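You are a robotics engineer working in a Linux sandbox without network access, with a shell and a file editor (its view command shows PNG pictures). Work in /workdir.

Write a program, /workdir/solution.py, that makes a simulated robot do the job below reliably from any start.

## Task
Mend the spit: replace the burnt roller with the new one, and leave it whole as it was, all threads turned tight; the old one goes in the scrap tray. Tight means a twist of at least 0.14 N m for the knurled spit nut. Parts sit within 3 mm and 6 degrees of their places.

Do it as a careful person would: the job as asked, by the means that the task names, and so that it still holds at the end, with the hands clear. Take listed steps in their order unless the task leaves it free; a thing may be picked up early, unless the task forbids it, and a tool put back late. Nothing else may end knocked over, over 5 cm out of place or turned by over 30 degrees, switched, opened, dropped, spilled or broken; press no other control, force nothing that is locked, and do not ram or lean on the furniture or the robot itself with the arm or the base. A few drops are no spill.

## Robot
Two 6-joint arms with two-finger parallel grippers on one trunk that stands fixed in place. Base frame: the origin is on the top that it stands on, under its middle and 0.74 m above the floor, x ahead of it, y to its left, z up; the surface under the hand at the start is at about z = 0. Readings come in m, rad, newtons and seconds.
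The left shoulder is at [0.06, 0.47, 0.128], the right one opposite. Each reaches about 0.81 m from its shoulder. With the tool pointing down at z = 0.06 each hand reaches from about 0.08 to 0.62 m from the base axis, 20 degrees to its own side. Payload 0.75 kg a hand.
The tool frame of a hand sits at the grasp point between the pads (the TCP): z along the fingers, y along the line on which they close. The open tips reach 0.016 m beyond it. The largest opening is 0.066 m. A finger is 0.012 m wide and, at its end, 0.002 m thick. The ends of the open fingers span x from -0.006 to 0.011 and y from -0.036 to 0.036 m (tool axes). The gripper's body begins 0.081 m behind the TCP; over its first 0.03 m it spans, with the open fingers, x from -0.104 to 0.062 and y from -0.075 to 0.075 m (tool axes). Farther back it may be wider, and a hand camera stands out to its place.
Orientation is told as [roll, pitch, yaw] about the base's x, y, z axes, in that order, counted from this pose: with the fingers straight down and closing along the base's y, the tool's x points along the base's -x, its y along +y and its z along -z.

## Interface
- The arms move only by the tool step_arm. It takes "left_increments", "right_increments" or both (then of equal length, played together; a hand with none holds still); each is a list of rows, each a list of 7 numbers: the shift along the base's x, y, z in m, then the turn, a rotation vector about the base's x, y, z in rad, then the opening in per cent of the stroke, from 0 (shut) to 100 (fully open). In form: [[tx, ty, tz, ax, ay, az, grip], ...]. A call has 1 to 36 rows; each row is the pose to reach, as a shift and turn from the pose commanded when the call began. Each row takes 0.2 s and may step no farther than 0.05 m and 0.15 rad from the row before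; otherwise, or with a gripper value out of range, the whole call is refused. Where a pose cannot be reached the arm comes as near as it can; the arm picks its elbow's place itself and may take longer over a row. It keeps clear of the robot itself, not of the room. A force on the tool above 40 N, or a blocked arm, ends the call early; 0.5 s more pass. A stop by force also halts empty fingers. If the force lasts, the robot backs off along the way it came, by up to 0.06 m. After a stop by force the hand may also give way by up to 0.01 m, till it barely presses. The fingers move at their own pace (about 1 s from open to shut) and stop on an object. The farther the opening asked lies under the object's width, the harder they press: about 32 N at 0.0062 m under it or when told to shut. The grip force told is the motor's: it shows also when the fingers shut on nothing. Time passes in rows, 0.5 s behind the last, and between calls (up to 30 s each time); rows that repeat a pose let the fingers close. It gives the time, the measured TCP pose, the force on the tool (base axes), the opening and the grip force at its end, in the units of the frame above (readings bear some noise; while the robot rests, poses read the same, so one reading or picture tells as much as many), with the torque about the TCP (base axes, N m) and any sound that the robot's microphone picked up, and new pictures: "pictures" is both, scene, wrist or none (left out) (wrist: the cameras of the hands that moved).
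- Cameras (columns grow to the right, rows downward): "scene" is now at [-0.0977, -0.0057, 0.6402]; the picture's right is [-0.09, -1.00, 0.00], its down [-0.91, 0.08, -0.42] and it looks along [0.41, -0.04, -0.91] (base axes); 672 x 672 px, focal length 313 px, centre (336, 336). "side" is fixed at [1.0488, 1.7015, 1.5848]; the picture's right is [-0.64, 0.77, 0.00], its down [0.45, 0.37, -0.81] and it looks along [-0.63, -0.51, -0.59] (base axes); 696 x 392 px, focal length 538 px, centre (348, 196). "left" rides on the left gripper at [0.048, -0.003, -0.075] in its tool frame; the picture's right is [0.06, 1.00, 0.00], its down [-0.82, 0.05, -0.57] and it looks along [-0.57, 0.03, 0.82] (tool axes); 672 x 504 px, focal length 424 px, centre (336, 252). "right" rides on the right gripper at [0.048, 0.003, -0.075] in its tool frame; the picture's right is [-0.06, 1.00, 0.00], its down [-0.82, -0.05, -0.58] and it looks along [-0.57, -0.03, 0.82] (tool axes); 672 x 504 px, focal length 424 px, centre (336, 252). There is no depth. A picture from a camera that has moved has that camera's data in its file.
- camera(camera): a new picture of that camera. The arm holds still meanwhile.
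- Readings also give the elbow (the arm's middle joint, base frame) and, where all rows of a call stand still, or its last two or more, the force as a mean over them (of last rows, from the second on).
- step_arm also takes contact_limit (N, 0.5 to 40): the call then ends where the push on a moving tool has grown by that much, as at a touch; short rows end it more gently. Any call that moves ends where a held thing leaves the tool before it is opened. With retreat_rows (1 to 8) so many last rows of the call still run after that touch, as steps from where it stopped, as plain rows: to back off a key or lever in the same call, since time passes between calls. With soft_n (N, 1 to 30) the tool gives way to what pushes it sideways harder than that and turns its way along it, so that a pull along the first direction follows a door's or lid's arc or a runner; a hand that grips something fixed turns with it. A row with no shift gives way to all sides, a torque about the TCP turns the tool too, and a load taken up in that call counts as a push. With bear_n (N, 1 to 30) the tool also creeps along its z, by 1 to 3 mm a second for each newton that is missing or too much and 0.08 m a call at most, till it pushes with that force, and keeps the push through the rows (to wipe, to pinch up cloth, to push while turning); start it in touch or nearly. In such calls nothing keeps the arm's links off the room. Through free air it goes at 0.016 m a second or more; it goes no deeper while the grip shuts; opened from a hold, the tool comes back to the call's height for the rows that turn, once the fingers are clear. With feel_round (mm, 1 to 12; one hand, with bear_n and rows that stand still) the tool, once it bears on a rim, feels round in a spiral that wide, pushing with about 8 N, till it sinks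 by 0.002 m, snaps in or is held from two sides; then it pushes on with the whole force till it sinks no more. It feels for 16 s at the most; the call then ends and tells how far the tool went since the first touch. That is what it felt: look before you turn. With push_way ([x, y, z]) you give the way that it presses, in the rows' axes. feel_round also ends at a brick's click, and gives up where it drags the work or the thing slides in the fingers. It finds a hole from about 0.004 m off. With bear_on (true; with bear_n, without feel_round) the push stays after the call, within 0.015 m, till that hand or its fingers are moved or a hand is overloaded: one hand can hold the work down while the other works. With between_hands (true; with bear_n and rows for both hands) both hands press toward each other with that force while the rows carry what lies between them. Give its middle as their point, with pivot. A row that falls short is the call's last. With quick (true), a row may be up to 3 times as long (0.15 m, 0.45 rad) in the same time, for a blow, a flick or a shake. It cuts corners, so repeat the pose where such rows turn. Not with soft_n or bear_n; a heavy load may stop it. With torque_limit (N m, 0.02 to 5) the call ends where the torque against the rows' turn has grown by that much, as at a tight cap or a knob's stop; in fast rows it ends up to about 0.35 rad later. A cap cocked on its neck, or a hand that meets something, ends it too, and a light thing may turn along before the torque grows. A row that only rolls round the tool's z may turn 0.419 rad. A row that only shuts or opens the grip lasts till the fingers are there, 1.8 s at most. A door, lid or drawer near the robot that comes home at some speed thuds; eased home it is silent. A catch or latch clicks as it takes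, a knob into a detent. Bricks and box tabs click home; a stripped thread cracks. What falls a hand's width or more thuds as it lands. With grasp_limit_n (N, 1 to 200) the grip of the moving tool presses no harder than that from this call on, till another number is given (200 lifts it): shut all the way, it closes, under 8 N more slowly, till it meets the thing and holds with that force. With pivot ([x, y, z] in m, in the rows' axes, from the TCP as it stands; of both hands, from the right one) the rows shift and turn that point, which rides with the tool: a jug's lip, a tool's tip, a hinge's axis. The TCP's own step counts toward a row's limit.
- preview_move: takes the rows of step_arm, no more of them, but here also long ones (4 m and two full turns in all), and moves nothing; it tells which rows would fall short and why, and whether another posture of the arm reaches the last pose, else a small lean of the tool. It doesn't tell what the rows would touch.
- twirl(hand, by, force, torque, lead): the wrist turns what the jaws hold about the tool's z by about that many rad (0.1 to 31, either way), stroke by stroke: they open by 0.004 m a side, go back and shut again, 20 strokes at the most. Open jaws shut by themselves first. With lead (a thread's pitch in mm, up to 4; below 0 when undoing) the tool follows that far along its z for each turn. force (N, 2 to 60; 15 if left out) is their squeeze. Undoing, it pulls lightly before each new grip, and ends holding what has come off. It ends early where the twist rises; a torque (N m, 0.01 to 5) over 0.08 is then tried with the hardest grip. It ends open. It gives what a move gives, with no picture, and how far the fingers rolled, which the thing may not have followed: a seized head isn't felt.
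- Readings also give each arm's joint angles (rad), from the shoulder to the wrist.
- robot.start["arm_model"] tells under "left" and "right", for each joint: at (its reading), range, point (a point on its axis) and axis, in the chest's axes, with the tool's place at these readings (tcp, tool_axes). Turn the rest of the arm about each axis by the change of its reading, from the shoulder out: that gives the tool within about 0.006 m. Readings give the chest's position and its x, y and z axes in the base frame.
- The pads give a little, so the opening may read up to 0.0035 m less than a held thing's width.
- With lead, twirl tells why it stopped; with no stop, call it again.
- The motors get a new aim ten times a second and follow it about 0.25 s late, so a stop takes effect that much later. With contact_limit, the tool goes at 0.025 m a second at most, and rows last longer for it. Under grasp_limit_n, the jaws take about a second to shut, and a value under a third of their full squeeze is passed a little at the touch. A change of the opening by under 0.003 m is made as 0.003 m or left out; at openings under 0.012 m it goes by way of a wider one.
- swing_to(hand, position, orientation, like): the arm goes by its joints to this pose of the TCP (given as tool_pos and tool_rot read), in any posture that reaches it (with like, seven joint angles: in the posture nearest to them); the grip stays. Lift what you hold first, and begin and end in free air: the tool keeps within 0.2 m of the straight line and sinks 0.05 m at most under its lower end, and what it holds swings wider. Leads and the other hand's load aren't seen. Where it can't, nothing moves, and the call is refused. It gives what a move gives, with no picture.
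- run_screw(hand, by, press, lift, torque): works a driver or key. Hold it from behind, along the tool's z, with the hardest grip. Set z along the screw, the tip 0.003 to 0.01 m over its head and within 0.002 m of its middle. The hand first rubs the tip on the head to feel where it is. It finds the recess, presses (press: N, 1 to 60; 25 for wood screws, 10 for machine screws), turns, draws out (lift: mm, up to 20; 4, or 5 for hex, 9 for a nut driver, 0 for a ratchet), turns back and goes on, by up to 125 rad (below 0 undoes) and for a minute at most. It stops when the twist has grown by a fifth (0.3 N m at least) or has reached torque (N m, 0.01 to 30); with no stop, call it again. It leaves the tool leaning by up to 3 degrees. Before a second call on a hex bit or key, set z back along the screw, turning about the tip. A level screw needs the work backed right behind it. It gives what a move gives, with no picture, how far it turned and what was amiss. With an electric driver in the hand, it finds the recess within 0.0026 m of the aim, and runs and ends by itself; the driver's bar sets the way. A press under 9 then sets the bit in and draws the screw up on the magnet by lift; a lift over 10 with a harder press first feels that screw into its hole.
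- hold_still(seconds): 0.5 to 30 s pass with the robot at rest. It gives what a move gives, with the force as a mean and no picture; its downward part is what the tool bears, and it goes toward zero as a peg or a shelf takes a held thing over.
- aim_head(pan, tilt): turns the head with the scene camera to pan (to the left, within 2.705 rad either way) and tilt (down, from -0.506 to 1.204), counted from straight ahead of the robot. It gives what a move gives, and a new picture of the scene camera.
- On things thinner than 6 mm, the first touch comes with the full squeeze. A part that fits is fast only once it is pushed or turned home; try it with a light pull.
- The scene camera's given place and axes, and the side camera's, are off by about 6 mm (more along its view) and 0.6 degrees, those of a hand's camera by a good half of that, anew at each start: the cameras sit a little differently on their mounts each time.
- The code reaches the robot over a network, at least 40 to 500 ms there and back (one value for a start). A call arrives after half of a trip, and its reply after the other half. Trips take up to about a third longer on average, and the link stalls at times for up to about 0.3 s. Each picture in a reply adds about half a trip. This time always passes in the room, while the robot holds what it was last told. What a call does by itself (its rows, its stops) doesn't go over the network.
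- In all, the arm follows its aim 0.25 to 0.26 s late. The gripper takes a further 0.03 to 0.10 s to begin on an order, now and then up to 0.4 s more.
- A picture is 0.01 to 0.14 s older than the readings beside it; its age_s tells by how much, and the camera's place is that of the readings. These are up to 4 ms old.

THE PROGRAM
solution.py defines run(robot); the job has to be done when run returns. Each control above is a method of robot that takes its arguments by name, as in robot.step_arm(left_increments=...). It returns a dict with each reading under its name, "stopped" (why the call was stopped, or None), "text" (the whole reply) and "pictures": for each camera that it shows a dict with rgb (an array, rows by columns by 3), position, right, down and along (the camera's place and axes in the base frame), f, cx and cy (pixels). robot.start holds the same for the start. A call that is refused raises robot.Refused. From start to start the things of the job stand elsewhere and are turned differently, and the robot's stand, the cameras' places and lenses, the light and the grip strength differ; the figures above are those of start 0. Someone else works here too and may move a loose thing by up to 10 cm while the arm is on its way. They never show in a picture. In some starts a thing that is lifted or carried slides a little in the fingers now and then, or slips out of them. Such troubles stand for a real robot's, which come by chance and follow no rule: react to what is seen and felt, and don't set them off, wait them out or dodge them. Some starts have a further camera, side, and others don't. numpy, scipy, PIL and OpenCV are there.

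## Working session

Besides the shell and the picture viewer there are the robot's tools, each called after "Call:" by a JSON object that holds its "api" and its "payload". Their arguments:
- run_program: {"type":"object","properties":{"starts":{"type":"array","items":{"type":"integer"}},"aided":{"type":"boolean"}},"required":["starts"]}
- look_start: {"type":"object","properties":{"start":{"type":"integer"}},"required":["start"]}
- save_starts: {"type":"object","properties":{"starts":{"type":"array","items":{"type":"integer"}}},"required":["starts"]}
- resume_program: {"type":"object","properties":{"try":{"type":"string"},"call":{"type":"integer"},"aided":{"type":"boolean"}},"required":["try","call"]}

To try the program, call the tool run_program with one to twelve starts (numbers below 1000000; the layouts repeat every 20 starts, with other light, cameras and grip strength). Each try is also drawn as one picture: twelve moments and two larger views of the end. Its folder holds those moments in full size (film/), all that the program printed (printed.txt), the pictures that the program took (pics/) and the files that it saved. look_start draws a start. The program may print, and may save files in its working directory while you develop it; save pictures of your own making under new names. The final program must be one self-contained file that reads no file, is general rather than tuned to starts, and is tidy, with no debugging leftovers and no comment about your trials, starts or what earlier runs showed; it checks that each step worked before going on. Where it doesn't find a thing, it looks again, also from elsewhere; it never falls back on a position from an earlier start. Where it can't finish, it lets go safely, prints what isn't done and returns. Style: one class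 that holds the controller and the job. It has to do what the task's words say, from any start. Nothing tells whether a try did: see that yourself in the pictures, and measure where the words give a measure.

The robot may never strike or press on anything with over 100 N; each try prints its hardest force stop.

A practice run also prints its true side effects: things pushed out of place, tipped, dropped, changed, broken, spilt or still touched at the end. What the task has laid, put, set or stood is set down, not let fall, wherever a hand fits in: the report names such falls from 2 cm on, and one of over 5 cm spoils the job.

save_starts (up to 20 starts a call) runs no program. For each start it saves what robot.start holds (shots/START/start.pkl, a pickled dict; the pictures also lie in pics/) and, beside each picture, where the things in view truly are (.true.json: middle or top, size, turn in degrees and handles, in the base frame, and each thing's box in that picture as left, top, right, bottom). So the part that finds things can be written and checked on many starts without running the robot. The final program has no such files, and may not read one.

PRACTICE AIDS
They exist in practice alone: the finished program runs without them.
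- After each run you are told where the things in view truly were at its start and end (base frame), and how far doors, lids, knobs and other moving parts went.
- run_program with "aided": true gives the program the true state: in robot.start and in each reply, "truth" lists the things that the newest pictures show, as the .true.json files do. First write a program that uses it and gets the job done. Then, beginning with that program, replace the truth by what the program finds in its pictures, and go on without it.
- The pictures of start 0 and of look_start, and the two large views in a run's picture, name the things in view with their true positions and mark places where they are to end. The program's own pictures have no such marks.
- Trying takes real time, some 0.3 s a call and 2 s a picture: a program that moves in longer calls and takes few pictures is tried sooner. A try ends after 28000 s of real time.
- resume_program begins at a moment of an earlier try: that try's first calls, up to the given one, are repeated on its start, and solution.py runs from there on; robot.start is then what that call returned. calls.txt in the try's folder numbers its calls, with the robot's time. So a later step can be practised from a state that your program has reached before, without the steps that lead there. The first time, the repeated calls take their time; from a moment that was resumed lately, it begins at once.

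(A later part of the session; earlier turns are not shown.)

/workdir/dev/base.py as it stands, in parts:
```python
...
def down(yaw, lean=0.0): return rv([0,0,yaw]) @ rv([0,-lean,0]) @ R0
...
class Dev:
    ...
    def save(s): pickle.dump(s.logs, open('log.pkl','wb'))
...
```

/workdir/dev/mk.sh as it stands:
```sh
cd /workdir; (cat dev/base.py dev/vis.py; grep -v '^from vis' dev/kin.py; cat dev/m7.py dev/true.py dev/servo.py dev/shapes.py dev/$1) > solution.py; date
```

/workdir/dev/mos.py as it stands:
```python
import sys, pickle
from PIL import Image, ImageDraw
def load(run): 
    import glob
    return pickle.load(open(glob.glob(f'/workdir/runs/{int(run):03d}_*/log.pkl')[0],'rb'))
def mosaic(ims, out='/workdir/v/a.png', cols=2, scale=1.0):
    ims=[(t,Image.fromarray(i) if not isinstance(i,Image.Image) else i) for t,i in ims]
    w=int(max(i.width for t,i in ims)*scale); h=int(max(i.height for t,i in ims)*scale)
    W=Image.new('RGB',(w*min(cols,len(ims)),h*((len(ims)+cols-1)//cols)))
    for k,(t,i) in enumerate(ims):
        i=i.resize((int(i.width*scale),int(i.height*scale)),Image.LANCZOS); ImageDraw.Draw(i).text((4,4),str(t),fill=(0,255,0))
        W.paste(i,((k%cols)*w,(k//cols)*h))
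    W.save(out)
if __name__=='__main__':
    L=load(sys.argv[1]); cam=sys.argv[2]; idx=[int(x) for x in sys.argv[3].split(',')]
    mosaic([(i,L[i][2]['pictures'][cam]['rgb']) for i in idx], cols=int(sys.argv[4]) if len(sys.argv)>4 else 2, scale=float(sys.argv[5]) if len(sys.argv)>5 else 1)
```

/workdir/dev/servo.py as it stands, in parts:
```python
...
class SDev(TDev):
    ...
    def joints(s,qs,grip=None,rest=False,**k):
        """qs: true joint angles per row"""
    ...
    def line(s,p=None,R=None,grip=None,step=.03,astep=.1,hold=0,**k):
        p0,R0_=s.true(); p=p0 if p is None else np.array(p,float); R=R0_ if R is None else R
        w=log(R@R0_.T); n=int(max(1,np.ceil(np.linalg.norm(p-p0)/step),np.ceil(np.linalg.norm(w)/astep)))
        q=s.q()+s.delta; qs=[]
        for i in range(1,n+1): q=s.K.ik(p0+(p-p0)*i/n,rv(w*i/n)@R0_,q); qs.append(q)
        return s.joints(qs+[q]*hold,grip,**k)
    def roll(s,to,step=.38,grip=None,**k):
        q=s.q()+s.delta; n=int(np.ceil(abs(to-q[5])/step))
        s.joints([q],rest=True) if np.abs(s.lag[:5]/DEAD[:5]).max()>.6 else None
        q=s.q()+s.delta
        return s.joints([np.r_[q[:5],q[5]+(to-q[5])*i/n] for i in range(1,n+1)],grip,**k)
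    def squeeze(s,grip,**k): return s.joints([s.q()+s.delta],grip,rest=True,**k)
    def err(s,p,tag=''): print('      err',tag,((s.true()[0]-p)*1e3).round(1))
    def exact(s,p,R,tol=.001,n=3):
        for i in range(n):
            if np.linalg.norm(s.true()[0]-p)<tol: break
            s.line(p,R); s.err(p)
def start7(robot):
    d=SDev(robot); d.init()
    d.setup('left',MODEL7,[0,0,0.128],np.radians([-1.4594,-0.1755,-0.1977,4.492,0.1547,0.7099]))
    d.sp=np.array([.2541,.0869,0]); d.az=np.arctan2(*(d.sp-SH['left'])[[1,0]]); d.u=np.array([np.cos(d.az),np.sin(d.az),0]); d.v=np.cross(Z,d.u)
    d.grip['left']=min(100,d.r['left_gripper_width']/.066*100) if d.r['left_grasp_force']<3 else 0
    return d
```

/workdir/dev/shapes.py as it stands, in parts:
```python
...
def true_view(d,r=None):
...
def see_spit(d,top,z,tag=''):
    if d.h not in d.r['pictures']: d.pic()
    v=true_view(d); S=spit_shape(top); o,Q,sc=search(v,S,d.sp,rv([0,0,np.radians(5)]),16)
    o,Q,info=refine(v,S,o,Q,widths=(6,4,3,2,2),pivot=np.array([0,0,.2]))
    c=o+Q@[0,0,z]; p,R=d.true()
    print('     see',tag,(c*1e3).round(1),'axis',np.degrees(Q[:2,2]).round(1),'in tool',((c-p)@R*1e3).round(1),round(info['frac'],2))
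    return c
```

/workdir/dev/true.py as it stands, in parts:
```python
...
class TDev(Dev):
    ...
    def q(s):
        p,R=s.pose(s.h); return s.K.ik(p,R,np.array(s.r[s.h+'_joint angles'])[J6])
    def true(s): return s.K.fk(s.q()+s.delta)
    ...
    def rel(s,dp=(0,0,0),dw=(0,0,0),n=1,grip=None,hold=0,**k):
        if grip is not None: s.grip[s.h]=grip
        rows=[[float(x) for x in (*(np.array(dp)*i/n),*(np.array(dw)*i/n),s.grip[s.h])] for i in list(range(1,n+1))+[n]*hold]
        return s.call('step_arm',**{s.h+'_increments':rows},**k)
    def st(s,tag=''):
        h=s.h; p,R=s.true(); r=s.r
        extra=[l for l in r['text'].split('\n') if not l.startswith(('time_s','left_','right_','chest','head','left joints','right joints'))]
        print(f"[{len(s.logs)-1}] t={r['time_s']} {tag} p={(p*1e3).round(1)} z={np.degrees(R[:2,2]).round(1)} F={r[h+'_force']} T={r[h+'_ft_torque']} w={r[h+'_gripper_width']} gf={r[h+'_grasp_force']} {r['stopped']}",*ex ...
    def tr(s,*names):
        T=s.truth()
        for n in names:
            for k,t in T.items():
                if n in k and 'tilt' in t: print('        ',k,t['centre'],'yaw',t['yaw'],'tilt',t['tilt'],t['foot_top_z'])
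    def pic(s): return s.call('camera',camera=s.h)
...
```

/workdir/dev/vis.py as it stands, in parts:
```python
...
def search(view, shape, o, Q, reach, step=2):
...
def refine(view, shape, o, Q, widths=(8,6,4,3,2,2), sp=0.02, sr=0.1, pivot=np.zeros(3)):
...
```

View /workdir/v/a.png

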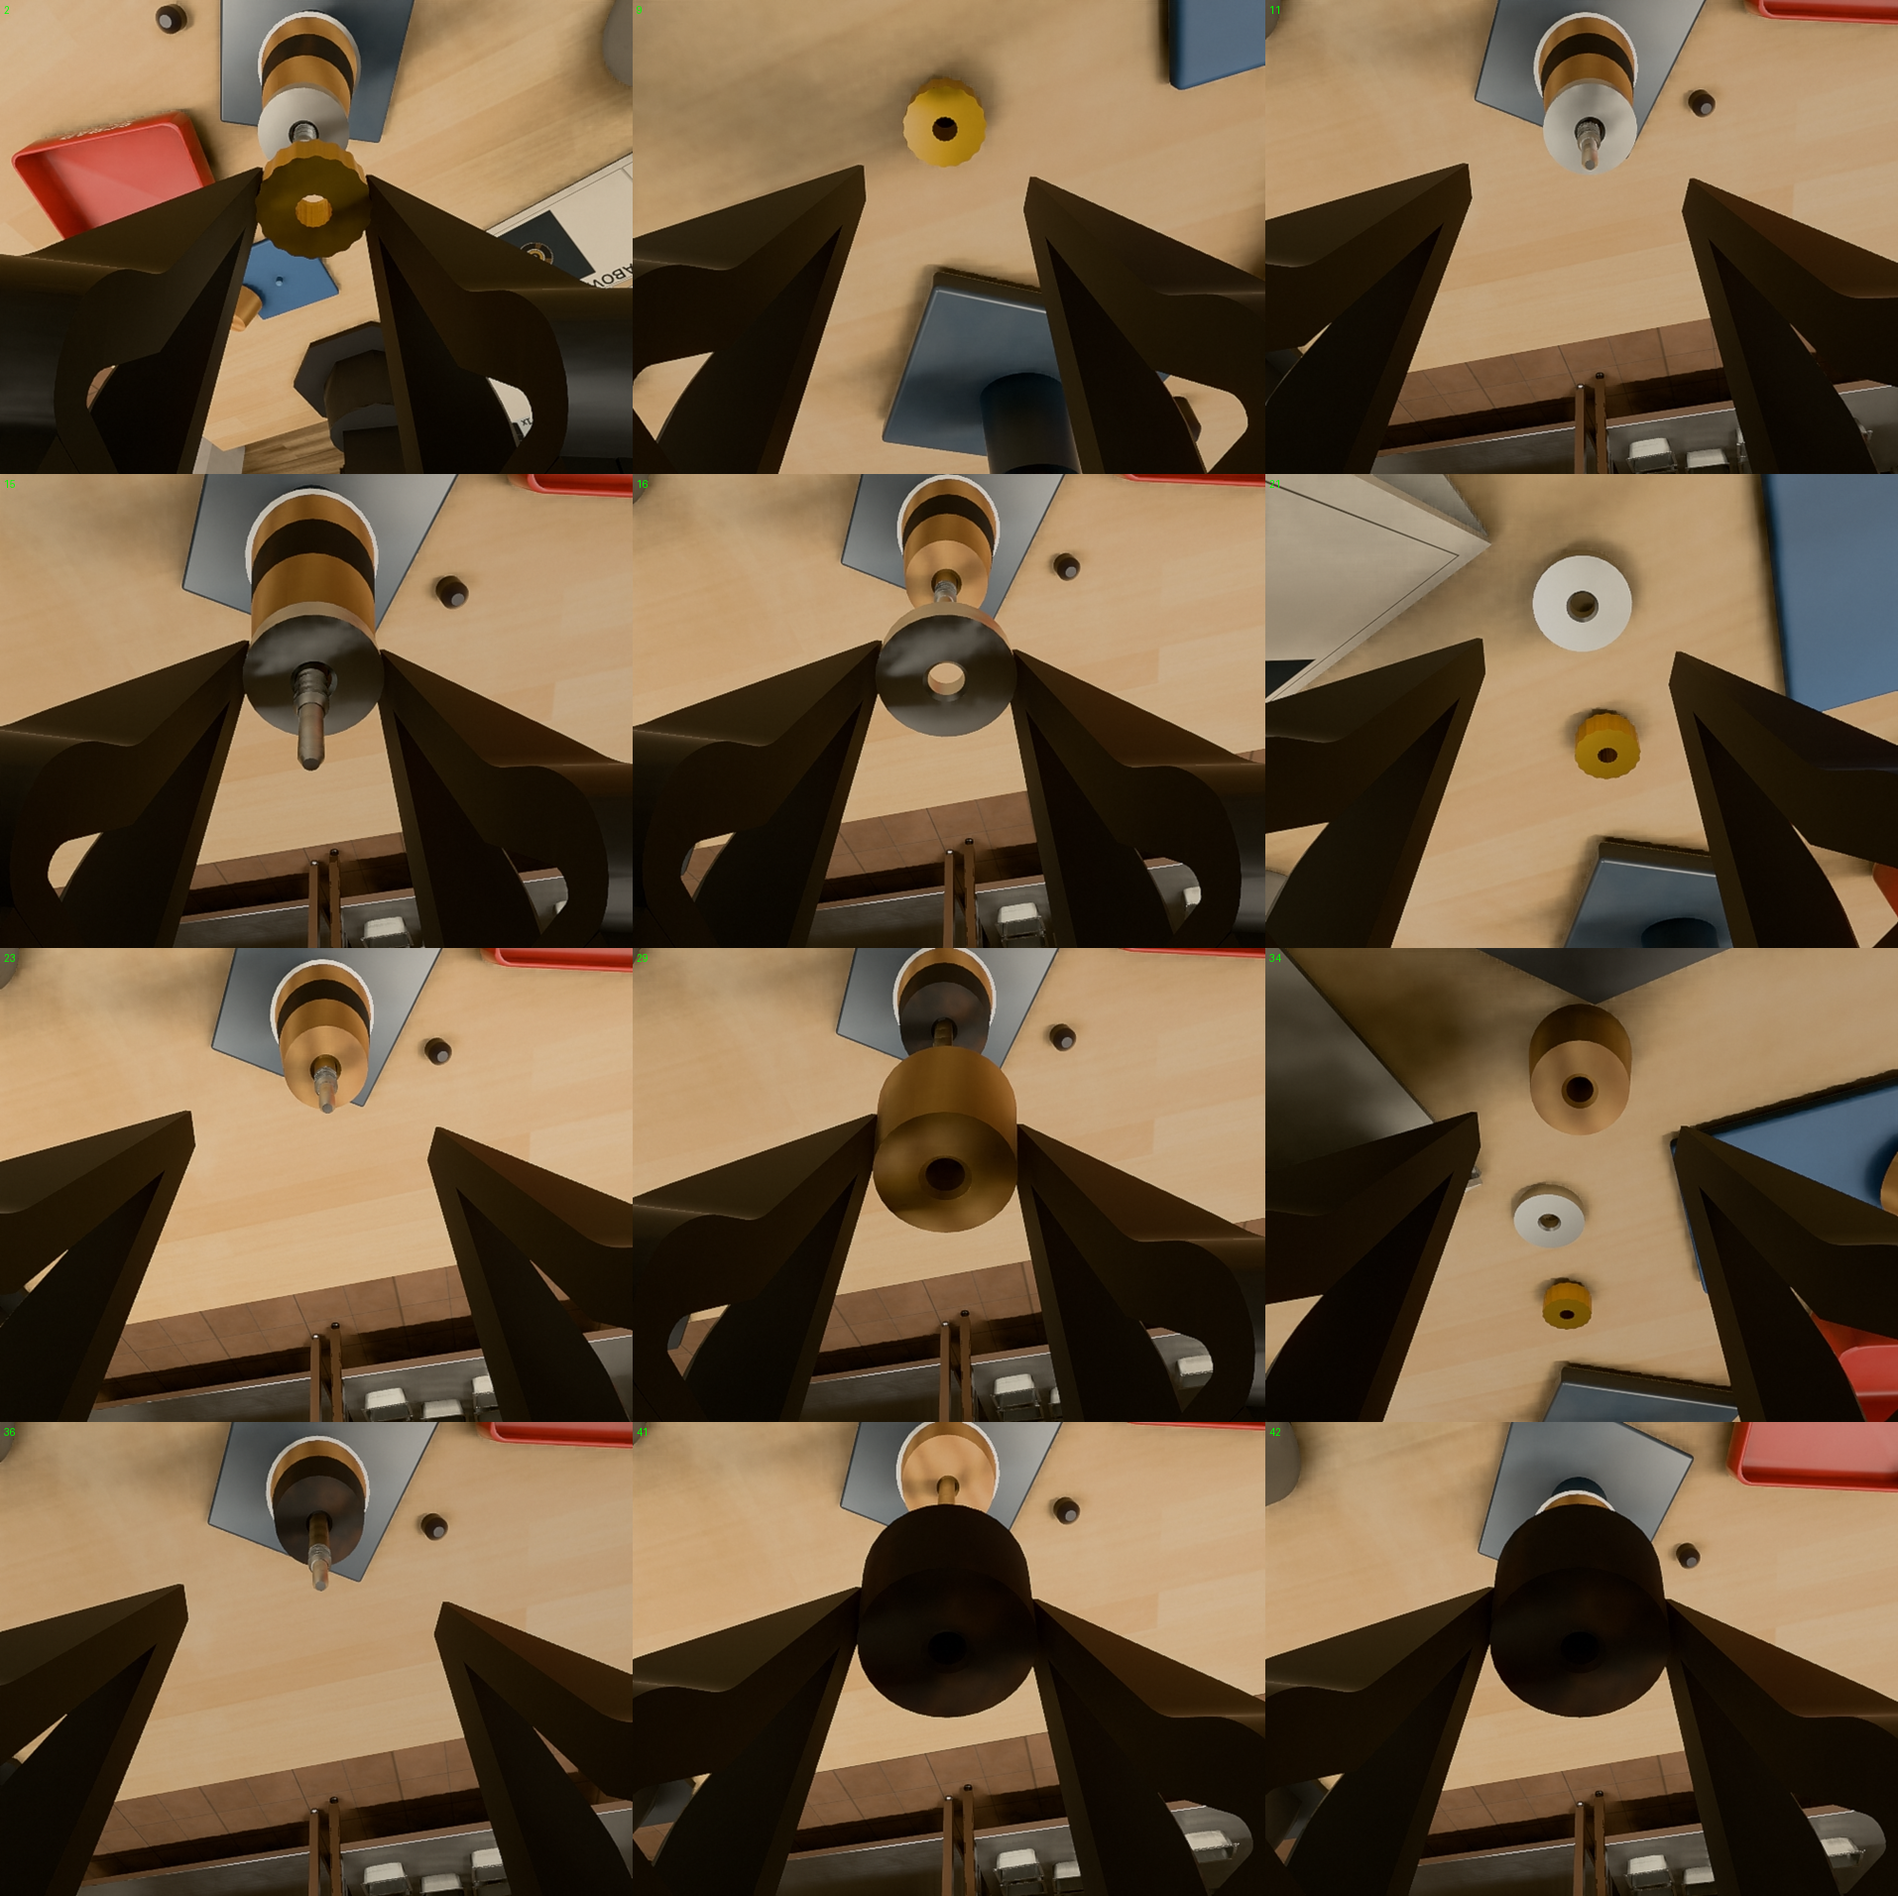

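```bash
cd /workdir; python3 - <<'E'
import sys; sys.path.insert(0,'dev')
from mos import *
L=load(14)
for t in L[34][2]['truth']+L[41][2]['truth']: print({k:v for k,v in t.items() if k not in('box',)})
import numpy as np
def crop(i,x0,y0,w,h): return (i,Image.fromarray((255*(L[i][2]['pictures']['left']['rgb'][y0:y0+h,x0:x0+w]/255.)**.6).astype(np.uint8)))
mosaic([crop(2,240,110,180,180),crop(15,240,130,180,200),crop(16,240,110,180,180),crop(36,250,0,180,190),crop(9,240,50,180,180),crop(34,240,40,180,180)],cols=3,scale=3.4)
E
```

```text
{'name': 'spit stand', 'centre': [0.255, 0.093, 0.03], 'size': [0.136, 0.136, 0.06], 'yaw': 8.0, 'tilt': 0, 'foot_top_z': [0.0, 0.06]}
{'name': 'spit spindle', 'centre': [0.255, 0.093, 0.121], 'size': [0.06, 0.06, 0.21], 'yaw': 8.0, 'tilt': 0, 'foot_top_z': [0.016, 0.226]}
{'name': 'large roller', 'centre': [0.256, 0.093, 0.109], 'size': [0.054, 0.054, 0.032], 'yaw': 8.0, 'tilt': 0, 'foot_top_z': [0.093, 0.125]}
{'name': 'new roller', 'centre': [0.263, 0.371, 0.024], 'size': [0.046, 0.046, 0.032], 'yaw': -127.0, 'tilt': 23, 'foot_top_z': [-0.001, 0.05]}
{'name': 'small roller', 'centre': [0.106, 0.346, 0.016], 'size': [0.039, 0.039, 0.032], 'yaw': 2.0, 'tilt': 0, 'foot_top_z': [0.0, 0.032]}
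{'name': 'end disc', 'centre': [0.123, 0.27, 0.004], 'size': [0.032, 0.034, 0.008], 'yaw': -41.0, 'tilt': 0, 'foot_top_z': [0.0, 0.008]}
{'name': 'knurled spit nut', 'centre': [0.155, 0.216, 0.007], 'size': [0.027, 0.028, 0.014], 'yaw': -52.0, 'tilt': 0, 'foot_top_z': [0.0, 0.014]}
{'name': 'burnt roller', 'centre': [0.256, 0.093, 0.141], 'size': [0.046, 0.046, 0.032], 'yaw': 8.0, 'tilt': 0, 'foot_top_z': [0.125, 0.157]}
{'name': 'cone spit scrap', 'top': [0.381, 0.257, 0.004], 'size': [0.144, 0.114], 'yaw': 28.0}
{'name': 'roller board', 'centre': [0.225, 0.327, 0.01], 'size': [0.1, 0.1, 0.019], 'yaw': 42.0, 'tilt': 0, 'foot_top_z': [0.0, 0.019]}
{'name': 'cone spit leaflet', 'centre': [-0.114, 0.165, 0.133], 'size': [0.42, 0.193, 0.265], 'yaw': 54.0, 'tilt': 0, 'foot_top_z': [0.0, 0.265]}
{'name': 'scrap tray', 'centre': [0.381, 0.257, 0.018], 'size': [0.15, 0.12, 0.035], 'yaw': 28.0, 'tilt': 0, 'foot_top_z': [0.0, 0.035]}
{'name': 'spit stand', 'centre': [0.255, 0.093, 0.03], 'size': [0.136, 0.136, 0.06], 'yaw': 8.0, 'tilt': 0, 'foot_top_z': [0.0, 0.06]}
{'name': 'spit spindle', 'centre': [0.255, 0.093, 0.121], 'size': [0.06, 0.06, 0.21], 'yaw': 8.0, 'tilt': 0, 'foot_top_z': [0.016, 0.226]}
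{'name': 'large roller', 'centre': [0.256, 0.093, 0.109], 'size': [0.054, 0.054, 0.032], 'yaw': 8.0, 'tilt': 0, 'foot_top_z': [0.093, 0.125]}
{'name': 'new roller', 'centre': [0.263, 0.371, 0.024], 'size': [0.046, 0.046, 0.032], 'yaw': -127.0, 'tilt': 23, 'foot_top_z': [-0.001, 0.05]}
{'name': 'small roller', 'centre': [0.106, 0.346, 0.016], 'size': [0.039, 0.039, 0.032], 'yaw': 2.0, 'tilt': 0, 'foot_top_z': [0.0, 0.032]}
{'name': 'end disc', 'centre': [0.123, 0.27, 0.004], 'size': [0.032, 0.034, 0.008], 'yaw': -41.0, 'tilt': 0, 'foot_top_z': [0.0, 0.008]}
{'name': 'knurled spit nut', 'centre': [0.155, 0.216, 0.007], 'size': [0.027, 0.028, 0.014], 'yaw': -52.0, 'tilt': 0, 'foot_top_z': [0.0, 0.014]}
{'name': 'spit end cap', 'centre': [0.359, 0.105, 0.012], 'size': [0.018, 0.018, 0.023], 'yaw': 1.0, 'tilt': 0, 'foot_top_z': [0.0, 0.023]}
{'name': 'burnt roller', 'centre': [0.258, 0.09, 0.256], 'size': [0.046, 0.046, 0.032], 'yaw': 8.0, 'tilt': 1, 'foot_top_z': [0.239, 0.272]}
{'name': 'cone spit scrap', 'top': [0.381, 0.257, 0.004], 'size': [0.144, 0.114], 'yaw': 28.0}
{'name': 'scrap tray', 'centre': [0.381, 0.257, 0.018], 'size': [0.15, 0.12, 0.035], 'yaw': 28.0, 'tilt': 0, 'foot_top_z': [0.0, 0.035]}
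{'name': 'roller board', 'centre': [0.225, 0.327, 0.01], 'size': [0.1, 0.1, 0.019], 'yaw': 42.0, 'tilt': 0, 'foot_top_z': [0.0, 0.019]}
{'name': 'cone spit leaflet', 'centre': [-0.114, 0.165, 0.133], 'size': [0.42, 0.193, 0.265], 'yaw': 54.0, 'tilt': 0, 'foot_top_z': [0.0, 0.265]}
```

View /workdir/v/a.png

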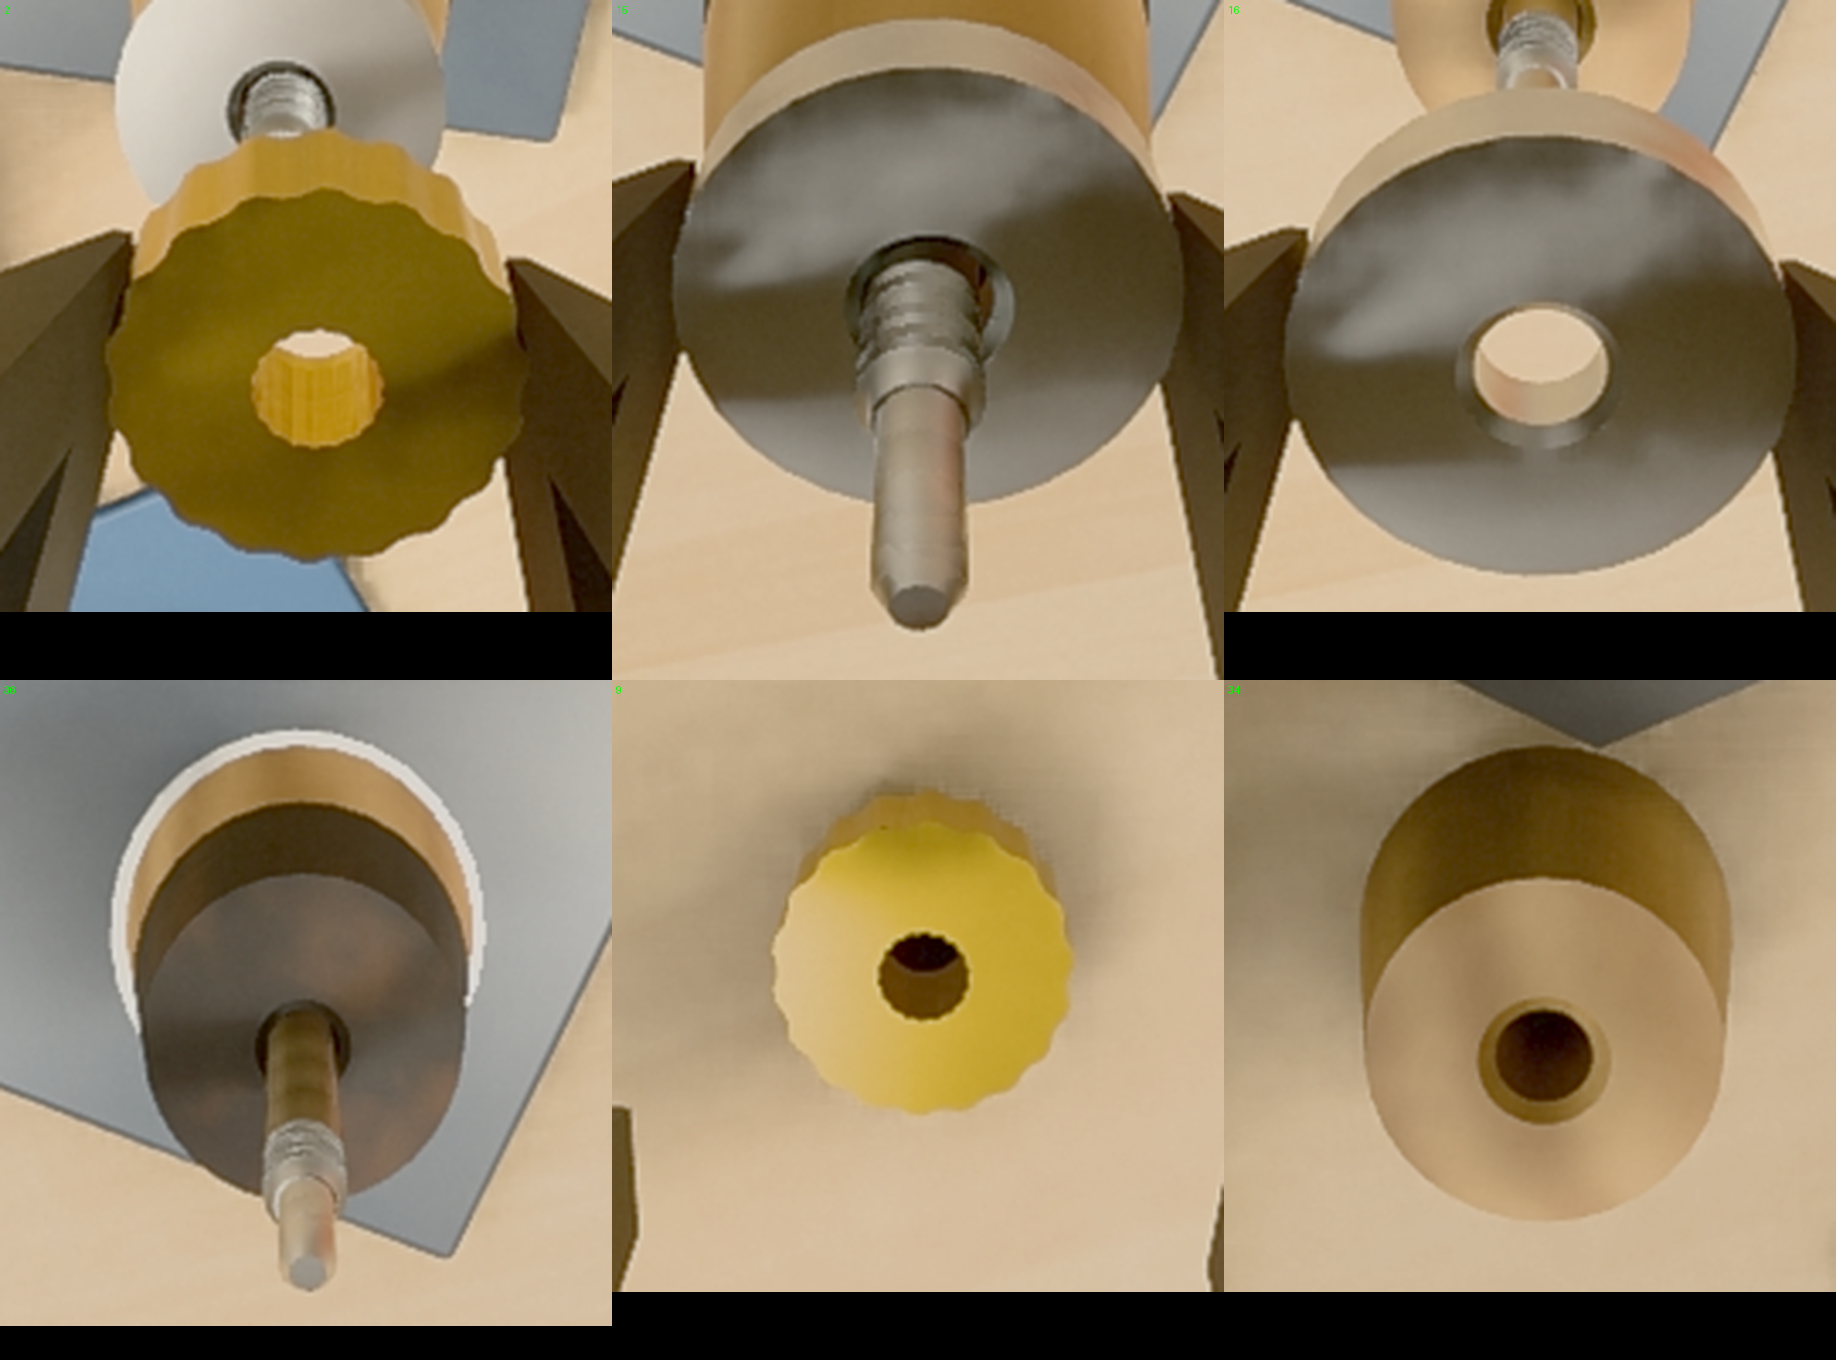

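```bash
cd /workdir; cat >> dev/shapes.py <<'E'
def _s(cones,rims): return dict(cones=cones,sides=cones,rims=rims)
PART=dict(cap=_s([(0,.017,.009,.009),(.017,.023,.009,.004)],[(.009,0),(.004,.023)]),
 nut=_s([(.003,.014,.0137,.0137)],[(.0137,.003),(.0137,.014),(.0042,.014)]),
 disc=_s([(0,.008,.017,.017)],[(.017,0),(.017,.008),(.0055,.008)]),
 small=_s([(0,.032,.020,.016)],[(.020,0),(.016,.032),(.0045,.032)]),
 mid=_s([(0,.032,.0238,.020)],[(.0238,0),(.020,.032),(.0045,.032)]))
def see_part(d,name,o,reach=30,sr=.1):
    if d.h not in d.r['pictures']: d.pic()
    v=true_view(d); S=PART[name]; o,Q,sc=search(v,S,np.array(o,float),np.eye(3),reach)
    o,Q,info=refine(v,S,o,np.eye(3),widths=(6,4,3,2,2),sr=sr)
    p,R=d.true()
    print('     part',name,(o*1e3).round(1),'axis',np.degrees(Q[:2,2]).round(1),'in tool',((o-p)@R*1e3).round(1),round(info['frac'],2))
    return o,Q
E
cat > dev/e13.py <<'E'
def put(d,name,top,below,seat,off,R,sp):
    """below: foot of part under TCP"""
    d.line(sp+(.245+below)*Z,R,pictures='wrist'); p,Rt=d.true()
    o,Q=see_part(d,name,p+Rt@[.0035,0,below],12); foot=(o-p)@Rt
    c=see_spit(d,top,.226); t=c+off-R@foot
    d.line(t+.007*Z,R,step=.01); d.err(t+.007*Z); d.exact(t+.007*Z,R,tol=.0012,n=2); d.tr('spindle')
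    d.line(t+(seat-.226-.006)*Z,R,step=.005,contact_limit=6,pictures='wrist'); d.st('down'); print('      foot z',(d.true()[0]+d.true()[1]@foot)[2])
def get(d,name,xy,z,dia,top,yaw=None):
    R=down(np.arctan2(xy[1]-.47,xy[0]-.06)); d.line([*xy,.27],R,grip=(dia+.02)/.066*100); d.line([*xy,z+.05],R,pictures='wrist')
    o,Q=see_part(d,name,[*xy,0],sr=.01); t=np.r_[o[:2],z]+R@[-.0035,0,0]
    d.line(t+.008*Z,R,step=.015); d.err(t+.008*Z); d.line(t,R,step=.01); d.err(t); d.exact(t,R,tol=.002,n=2)
    d.squeeze(0,grasp_limit_n=20); d.joints([d.q()+d.delta]*2); d.st('grip'); d.line(np.r_[t[:2],.27],R); return d.true()
def leave(d):
    d.squeeze(min(100,(d.r['left_gripper_width']+.016)/.066*100)); p,R=d.true(); d.line([*p[:2],.27],R)
def run(robot):
    d=start7(robot); d.grip['left']=0; d.sp=np.array([.2568,.0902,0]); R=down(d.az)
    try:
        put(d,'mid',1,.031,.125,.003*d.v,R,d.sp); leave(d); d.tr('burnt','spindle','stand')
        get(d,'small',(.107,.3416),.032,.04,0); put(d,'small',2,.032,.157,.003*d.u,R,d.sp); leave(d); d.tr('small','spindle','stand')
        get(d,'disc',(.124,.266),.0175,.034,0); put(d,'disc',3,.0175,.189,-.0025*d.v,R,d.sp); leave(d); d.tr('disc','spindle','stand')
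        get(d,'nut',(.156,.212),.019,.028,0); d.line(d.sp+.27*Z,R); d.roll(2.9); R=down(d.az+2.9)
        put(d,'nut',4,.019,.205,.001*d.v,R,d.sp); d.tr('nut','spindle','stand')
        for a in (2.4,1.5,0,-1.5,-2.9):
            d.roll(a,step=.2,pictures='wrist'); d.st('turn'); d.tr('nut','spindle')
            if d.r['stopped']: break
    finally:
        d.save()
E
sh dev/mk.sh e13.py; tail -1 runs/014_start7/calls.txt
```

```text
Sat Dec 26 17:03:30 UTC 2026
144 208.0 s step_arm
```

Call:
{"api": "resume_program", "payload": {"try": "014_start7", "call": 144, "aided": true}}

```text
start 7: the program ran to its end; ended at 283 s after 57 calls; force stops 0; side effects: cone spit nut is still touched; cone spit burnt was dropped, not set down; picture: runs/015_start7/film.png
truly, at the start (base frame, m): spit stand middle [0.253, 0.089, 0.03], turned 5.0 degrees; spit spindle middle [0.253, 0.089, 0.121], turned 5.0 degrees; large roller middle [0.253, 0.089, 0.109], turned 5.0 degrees; new roller middle [0.263, 0.371, 0.024], turned -127.0 degrees; small roller middle [0.253, 0.089, 0.173], turned 5.0 degrees; end disc middle [0.253, 0.089, 0.193], turned 5.0 degrees; knurled spit nut middle [0.253, 0.089, 0.205], turned 5.0 degrees; spit end cap middle [0.253, 0.089, 0.225], turned 5.0 degrees; burnt roller middle [0.253, 0.089, 0.141], turned 5.0 degrees; cone spit scrap top [0.381, 0.257, 0.004], turned 28.0 degrees; roller board middle [0.225, 0.327, 0.01], turned 42.0 degrees; scrap tray middle [0.381, 0.257, 0.018], turned 28.0 degrees
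truly, at the end (base frame, m): spit stand middle [0.255, 0.093, 0.03], turned 8.0 degrees; spit spindle middle [0.256, 0.093, 0.121], turned 7.0 degrees; large roller middle [0.256, 0.094, 0.109], turned 7.0 degrees; new roller middle [0.263, 0.371, 0.024], turned -127.0 degrees; small roller middle [0.257, 0.094, 0.173], turned 10.0 degrees; end disc middle [0.257, 0.094, 0.193], turned -34.0 degrees; knurled spit nut middle [0.257, 0.094, 0.211], turned 150.0 degrees; burnt roller middle [0.257, 0.094, 0.141], turned 4.0 degrees; cone spit scrap top [0.381, 0.257, 0.004], turned 28.0 degrees; scrap tray middle [0.381, 0.257, 0.018], turned 28.0 degrees; roller board middle [0.225, 0.327, 0.01], turned 42.0 degrees; cone spit leaflet middle [-0.114, 0.165, 0.133], turned 54.0 degrees
 as the tool got
      foot z 0.23470878945851445
         end disc [0.255, 0.093, 0.193] yaw -33.0 tilt 0 [0.189, 0.197]
         spit spindle [0.255, 0.093, 0.121] yaw 8.0 tilt 0 [0.016, 0.226]
         spit stand [0.255, 0.093, 0.03] yaw 8.0 tilt 0 [0.0, 0.06]
     part nut [155.5 212.7  -0.1] axis [-0. -0.] in tool [-5.4  2.7 68.7] 0.89
      err  [ 0.5  0.8 -0.7]
      err  [-0.6  0.4 -0.6]
[40] t=259.5 grip p=[156.1 209.8  17.9] z=[ 0.  -0.3] F=[0.5, -1.1, 0.2] T=[0.19, 0.05, 0.05] w=0.026 gf=19.2 None
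     part nut [260.6  86.2 236.5] axis [ 0.8 -1.1] in tool [ 0.2 -1.3 16.5] 0.76
     see  [256.8  91.4 226.2] axis [-0.2 -0. ] in tool [-5.4  1.1 26.9] 0.77
      err  [ 0.2 -0.2  0.5]
         spit spindle [0.255, 0.093, 0.121] yaw 8.0 tilt 0 [0.016, 0.226]
[47] t=270.3 down p=[254.9  93.5 223. ] z=[ 0.3 -1.5] F=[4.6, -11.8, 9.1] T=[0.23, 0.15, 0.02] w=0.026 gf=18.8 None
      foot z 0.2065562890956242
         knurled spit nut [0.254, 0.095, 0.212] yaw 121.0 tilt 1 [0.205, 0.22]
         spit spindle [0.255, 0.094, 0.121] yaw 8.0 tilt 1 [0.016, 0.227]
         spit stand [0.255, 0.093, 0.03] yaw 8.0 tilt 0 [0.0, 0.06]
[49] t=272.3 turn p=[255.1  93.7 223.1] z=[ 0.2 -1.6] F=[-1.2, 2.3, -0.5] T=[-0.12, -0.17, 0.04] w=0.026 gf=19.5 None
         knurled spit nut [0.254, 0.096, 0.212] yaw 93.0 tilt 1 [0.205, 0.22]
         spit spindle [0.254, 0.094, 0.121] yaw 8.0 tilt 1 [0.016, 0.227]
[51] t=274.6 turn p=[255.3  94.2 223. ] z=[-0.  -1.5] F=[-3.4, 6.9, -4.5] T=[-0.39, -0.26, 0.03] w=0.026 gf=19.8 None
         knurled spit nut [0.253, 0.097, 0.212] yaw 42.0 tilt 1 [0.205, 0.219]
         spit spindle [0.254, 0.095, 0.121] yaw 8.0 tilt 2 [0.015, 0.227]
[53] t=277.6 turn p=[255.9  93.7 222.6] z=[-0.7 -1.1] F=[-0.5, 2.4, -0.4] T=[0.13, -0.03, 0.04] w=0.026 gf=19.6 None
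         knurled spit nut [0.254, 0.098, 0.212] yaw -44.0 tilt 2 [0.204, 0.219]
         spit spindle [0.255, 0.095, 0.121] yaw 8.0 tilt 2 [0.015, 0.227]
[55] t=280.6 turn p=[256.3  92.8 222.2] z=[-1.1 -0.5] F=[-4.9, 10.1, -3.8] T=[-0.25, -0.13, 0.05] w=0.026 gf=19.7 None
         knurled spit nut [0.256, 0.097, 0.211] yaw -130.0 tilt 2 [0.204, 0.219]
         spit spindle [0.256, 0.095, 0.121] yaw 8.0 tilt 1 [0.015, 0.227]
[57] t=283.3 turn p=[257.8  91.7 221.4] z=[-1.1 -0.3] F=[-1.6, 3.1, 3.9] T=[0.13, -0.16, -0.02] w=0.026 gf=19.1 None
         knurled spit nut [0.257, 0.094, 0.211] yaw 150.0 tilt 1 [0.204, 0.218]
         spit spindle [0.256, 0.093, 0.121] yaw 7.0 tilt 1 [0.016, 0.227]
```

```bash
cd /workdir; cut -c1-200 runs/015_start7/printed.txt | head -120
```

```text
     part mid [254.2  98.5 248. ] axis [0.8 1. ] in tool [ 4.3 -0.2 30. ] 0.63
     see  [256.3  91.3 225.6] axis [-0.   0.4] in tool [-2.6 -1.6 52.6] 0.68
      err  [-1.5 -0.4  0.1]
      err  [ 1.   0.1 -2.3]
      err  [ 0.2 -1.4 -0.7]
         spit spindle [0.255, 0.093, 0.121] yaw 8.0 tilt 0 [0.016, 0.226]
[5] t=212.8 down p=[261.   87.2 262.7] z=[-0.1 -0.4] F=[-1.8, 4.0, -3.5] T=[-0.12, -0.04, -0.01] w=0.0433 gf=18.6 stopped in row 1 (left hand): the force on the tool changed by as much as was asked; t
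      foot z 0.23266934604844328
         burnt roller [0.255, 0.093, 0.141] yaw 5.0 tilt 0 [0.125, 0.157]
         spit spindle [0.255, 0.093, 0.121] yaw 8.0 tilt 0 [0.016, 0.226]
         spit stand [0.255, 0.093, 0.03] yaw 8.0 tilt 0 [0.0, 0.06]
     part small [106.6 343.4  -0.7] axis [0.  0.2] in tool [-1.2  0.6 82.2] 0.93
      err  [-0.4  1.5 -0.7]
      err  [ 0.4 -1.3 -0.2]
[13] t=223.8 grip p=[107.3 337.9  32.2] z=[ 0.1 -0.5] F=[0.2, -1.0, -0.6] T=[-0.18, -0.02, 0.01] w=0.0349 gf=18.5 None
     part small [253.6  92.4 238.4] axis [ 0.9 -1.4] in tool [ 5.6  0.3 32.1] 0.84
     see  [256.6  89.6 226.6] axis [ 0. -0.] in tool [ 1.5  1.7 43.8] 0.77
      err  [ 1.   0.7 -0.9]
      err  [-0.8 -0.1 -0.7]
         spit spindle [0.255, 0.093, 0.121] yaw 8.0 tilt 0 [0.016, 0.226]
[18] t=231.4 down p=[259.5  82.5 263.1] z=[-0.2 -0.1] F=[-2.6, 4.5, -2.9] T=[0.11, -0.03, 0.04] w=0.0349 gf=19.2 stopped in row 2 (left hand): the force on the tool changed by as much as was asked; th
      foot z 0.23099149486278658
         small roller [0.255, 0.093, 0.173] yaw 11.0 tilt 0 [0.157, 0.189]
         spit spindle [0.255, 0.093, 0.121] yaw 8.0 tilt 0 [0.016, 0.226]
         spit stand [0.255, 0.093, 0.03] yaw 8.0 tilt 0 [0.0, 0.06]
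     part disc [123.2 267.5   0.9] axis [0. 0.] in tool [-5.3  0.9 65. ] 0.94
      err  [ 0.6  1.2 -0.2]
      err  [-0.2  0.4 -0.4]
[26] t=241.8 grip p=[123.2 264.   17. ] z=[ 0.1 -0.3] F=[-0.3, 0.5, -0.3] T=[-0.07, 0.01, 0.04] w=0.033 gf=19.5 None
     part disc [255.6  92.5 238.6] axis [ 0.7 -1.5] in tool [ 2.9  0.3 16.7] 0.88
     see  [255.9  90.1 226.6] axis [-0.2  0. ] in tool [ 0.5 -0.5 28.6] 0.87
      err  [ 0.3 -1.6 -1.5]
      err  [-0.8 -0.9 -0.2]
      err  [-0.  -0.1  1. ]
         spit spindle [0.255, 0.093, 0.121] yaw 8.0 tilt 0 [0.016, 0.226]
[32] t=249.8 down p=[254.8  86.8 251.4] z=[-0.  -0.3] F=[-3.8, 6.8, -5.1] T=[-0.21, -0.11, 0.0] w=0.033 gf=19.2 stopped in row 2 (left hand): the force on the tool changed by as much as was asked; the
      foot z 0.23470878945851445
         end disc [0.255, 0.093, 0.193] yaw -33.0 tilt 0 [0.189, 0.197]
         spit spindle [0.255, 0.093, 0.121] yaw 8.0 tilt 0 [0.016, 0.226]
         spit stand [0.255, 0.093, 0.03] yaw 8.0 tilt 0 [0.0, 0.06]
     part nut [155.5 212.7  -0.1] axis [-0. -0.] in tool [-5.4  2.7 68.7] 0.89
      err  [ 0.5  0.8 -0.7]
      err  [-0.6  0.4 -0.6]
[40] t=259.5 grip p=[156.1 209.8  17.9] z=[ 0.  -0.3] F=[0.5, -1.1, 0.2] T=[0.19, 0.05, 0.05] w=0.026 gf=19.2 None
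     part nut [260.6  86.2 236.5] axis [ 0.8 -1.1] in tool [ 0.2 -1.3 16.5] 0.76
     see  [256.8  91.4 226.2] axis [-0.2 -0. ] in tool [-5.4  1.1 26.9] 0.77
      err  [ 0.2 -0.2  0.5]
         spit spindle [0.255, 0.093, 0.121] yaw 8.0 tilt 0 [0.016, 0.226]
[47] t=270.3 down p=[254.9  93.5 223. ] z=[ 0.3 -1.5] F=[4.6, -11.8, 9.1] T=[0.23, 0.15, 0.02] w=0.026 gf=18.8 None
      foot z 0.2065562890956242
         knurled spit nut [0.254, 0.095, 0.212] yaw 121.0 tilt 1 [0.205, 0.22]
         spit spindle [0.255, 0.094, 0.121] yaw 8.0 tilt 1 [0.016, 0.227]
         spit stand [0.255, 0.093, 0.03] yaw 8.0 tilt 0 [0.0, 0.06]
[49] t=272.3 turn p=[255.1  93.7 223.1] z=[ 0.2 -1.6] F=[-1.2, 2.3, -0.5] T=[-0.12, -0.17, 0.04] w=0.026 gf=19.5 None
         knurled spit nut [0.254, 0.096, 0.212] yaw 93.0 tilt 1 [0.205, 0.22]
         spit spindle [0.254, 0.094, 0.121] yaw 8.0 tilt 1 [0.016, 0.227]
[51] t=274.6 turn p=[255.3  94.2 223. ] z=[-0.  -1.5] F=[-3.4, 6.9, -4.5] T=[-0.39, -0.26, 0.03] w=0.026 gf=19.8 None
         knurled spit nut [0.253, 0.097, 0.212] yaw 42.0 tilt 1 [0.205, 0.219]
         spit spindle [0.254, 0.095, 0.121] yaw 8.0 tilt 2 [0.015, 0.227]
[53] t=277.6 turn p=[255.9  93.7 222.6] z=[-0.7 -1.1] F=[-0.5, 2.4, -0.4] T=[0.13, -0.03, 0.04] w=0.026 gf=19.6 None
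         knurled spit nut [0.254, 0.098, 0.212] yaw -44.0 tilt 2 [0.204, 0.219]
         spit spindle [0.255, 0.095, 0.121] yaw 8.0 tilt 2 [0.015, 0.227]
[55] t=280.6 turn p=[256.3  92.8 222.2] z=[-1.1 -0.5] F=[-4.9, 10.1, -3.8] T=[-0.25, -0.13, 0.05] w=0.026 gf=19.7 None
         knurled spit nut [0.256, 0.097, 0.211] yaw -130.0 tilt 2 [0.204, 0.219]
         spit spindle [0.256, 0.095, 0.121] yaw 8.0 tilt 1 [0.015, 0.227]
[57] t=283.3 turn p=[257.8  91.7 221.4] z=[-1.1 -0.3] F=[-1.6, 3.1, 3.9] T=[0.13, -0.16, -0.02] w=0.026 gf=19.1 None
         knurled spit nut [0.257, 0.094, 0.211] yaw 150.0 tilt 1 [0.204, 0.218]
         spit spindle [0.256, 0.093, 0.121] yaw 7.0 tilt 1 [0.016, 0.227]
```

```bash
cd /workdir; python3 - <<'E'
s=open('dev/e13.py').read()
s=s[:s.index('def run')]
s+='''
def run(robot):
    d=start7(robot); d.grip['left']=0; d.sp=np.array([.2568,.0902,0]); R=down(d.az+2.9)
    try:
        for i in range(7):
            d.squeeze(60); d.roll(2.9,quick=True,step=.44,pictures='wrist'); c=see_spit(d,4,.2168); t=c+R@[-.002,0,0]; d.err(t); d.exact(t,R,tol=.003,n=1)
            d.squeeze(0,grasp_limit_n=15); d.roll(-2.9,step=.4,torque_limit=.12); d.st('turn'); d.tr('nut','spindle','stand'); print(d.q()[5])
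            if d.r['stopped']: break
        d.squeeze(60); d.roll(1.0,quick=True,step=.44,pictures='wrist'); R=down(d.az+1.0); c=see_spit(d,5,.2155); t=c+R@[-.003,0,0]; d.err(t); d.exact(t,R,tol=.002,n=2)
        d.squeeze(0,grasp_limit_n=200); d.tr('nut','spindle','stand')
        for lim in (.15,.2,.3,.45):
            d.roll(d.q()[5]-.5,step=.03,torque_limit=lim); d.st('tighten'); d.tr('nut','spindle','stand'); print(d.q()[5])
        leave(d); d.roll(0); d.line(d.sp+.29*Z,down(d.az))
        xy=(.360,.102); R=down(d.az); d.line([.33,.17,.29],R); d.line([*xy,.07],R,grip=55,pictures='wrist')
        o,Q=see_part(d,'cap',[*xy,0],sr=.01); t=np.r_[o[:2],.021]+R@[-.0035,0,0]
        d.line(t+.008*Z,R,step=.015); d.line(t,R,step=.01); d.err(t); d.exact(t,R,tol=.002,n=2)
        d.squeeze(0,grasp_limit_n=200); d.st('grip'); d.line([*xy,.1],R); d.line([.33,.17,.29],R)
        d.line(d.sp+.27*Z,R,pictures='wrist'); p,Rt=d.true()
        o,Q=see_part(d,'cap',p+Rt@[.0035,0,.021],12); foot=(o-p)@Rt
        c=see_spit(d,5,.226); t=c+.001*d.v-R@foot
        d.line(t+.005*Z,R,step=.01); d.err(t+.005*Z); d.exact(t+.005*Z,R,tol=.001,n=3); d.tr('spindle','cap')
        for i in range(7):
            d.rel([0,0,-.005],n=2,pictures='wrist'); d.st('push'); d.tr('cap')
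    finally:
        d.save()
'''
open('dev/e14.py','w').write(s)
E
sh dev/mk.sh e14.py; tail -1 runs/015_start7/calls.txt
```

```text
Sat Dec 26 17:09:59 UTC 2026
201 283.3 s step_arm
```

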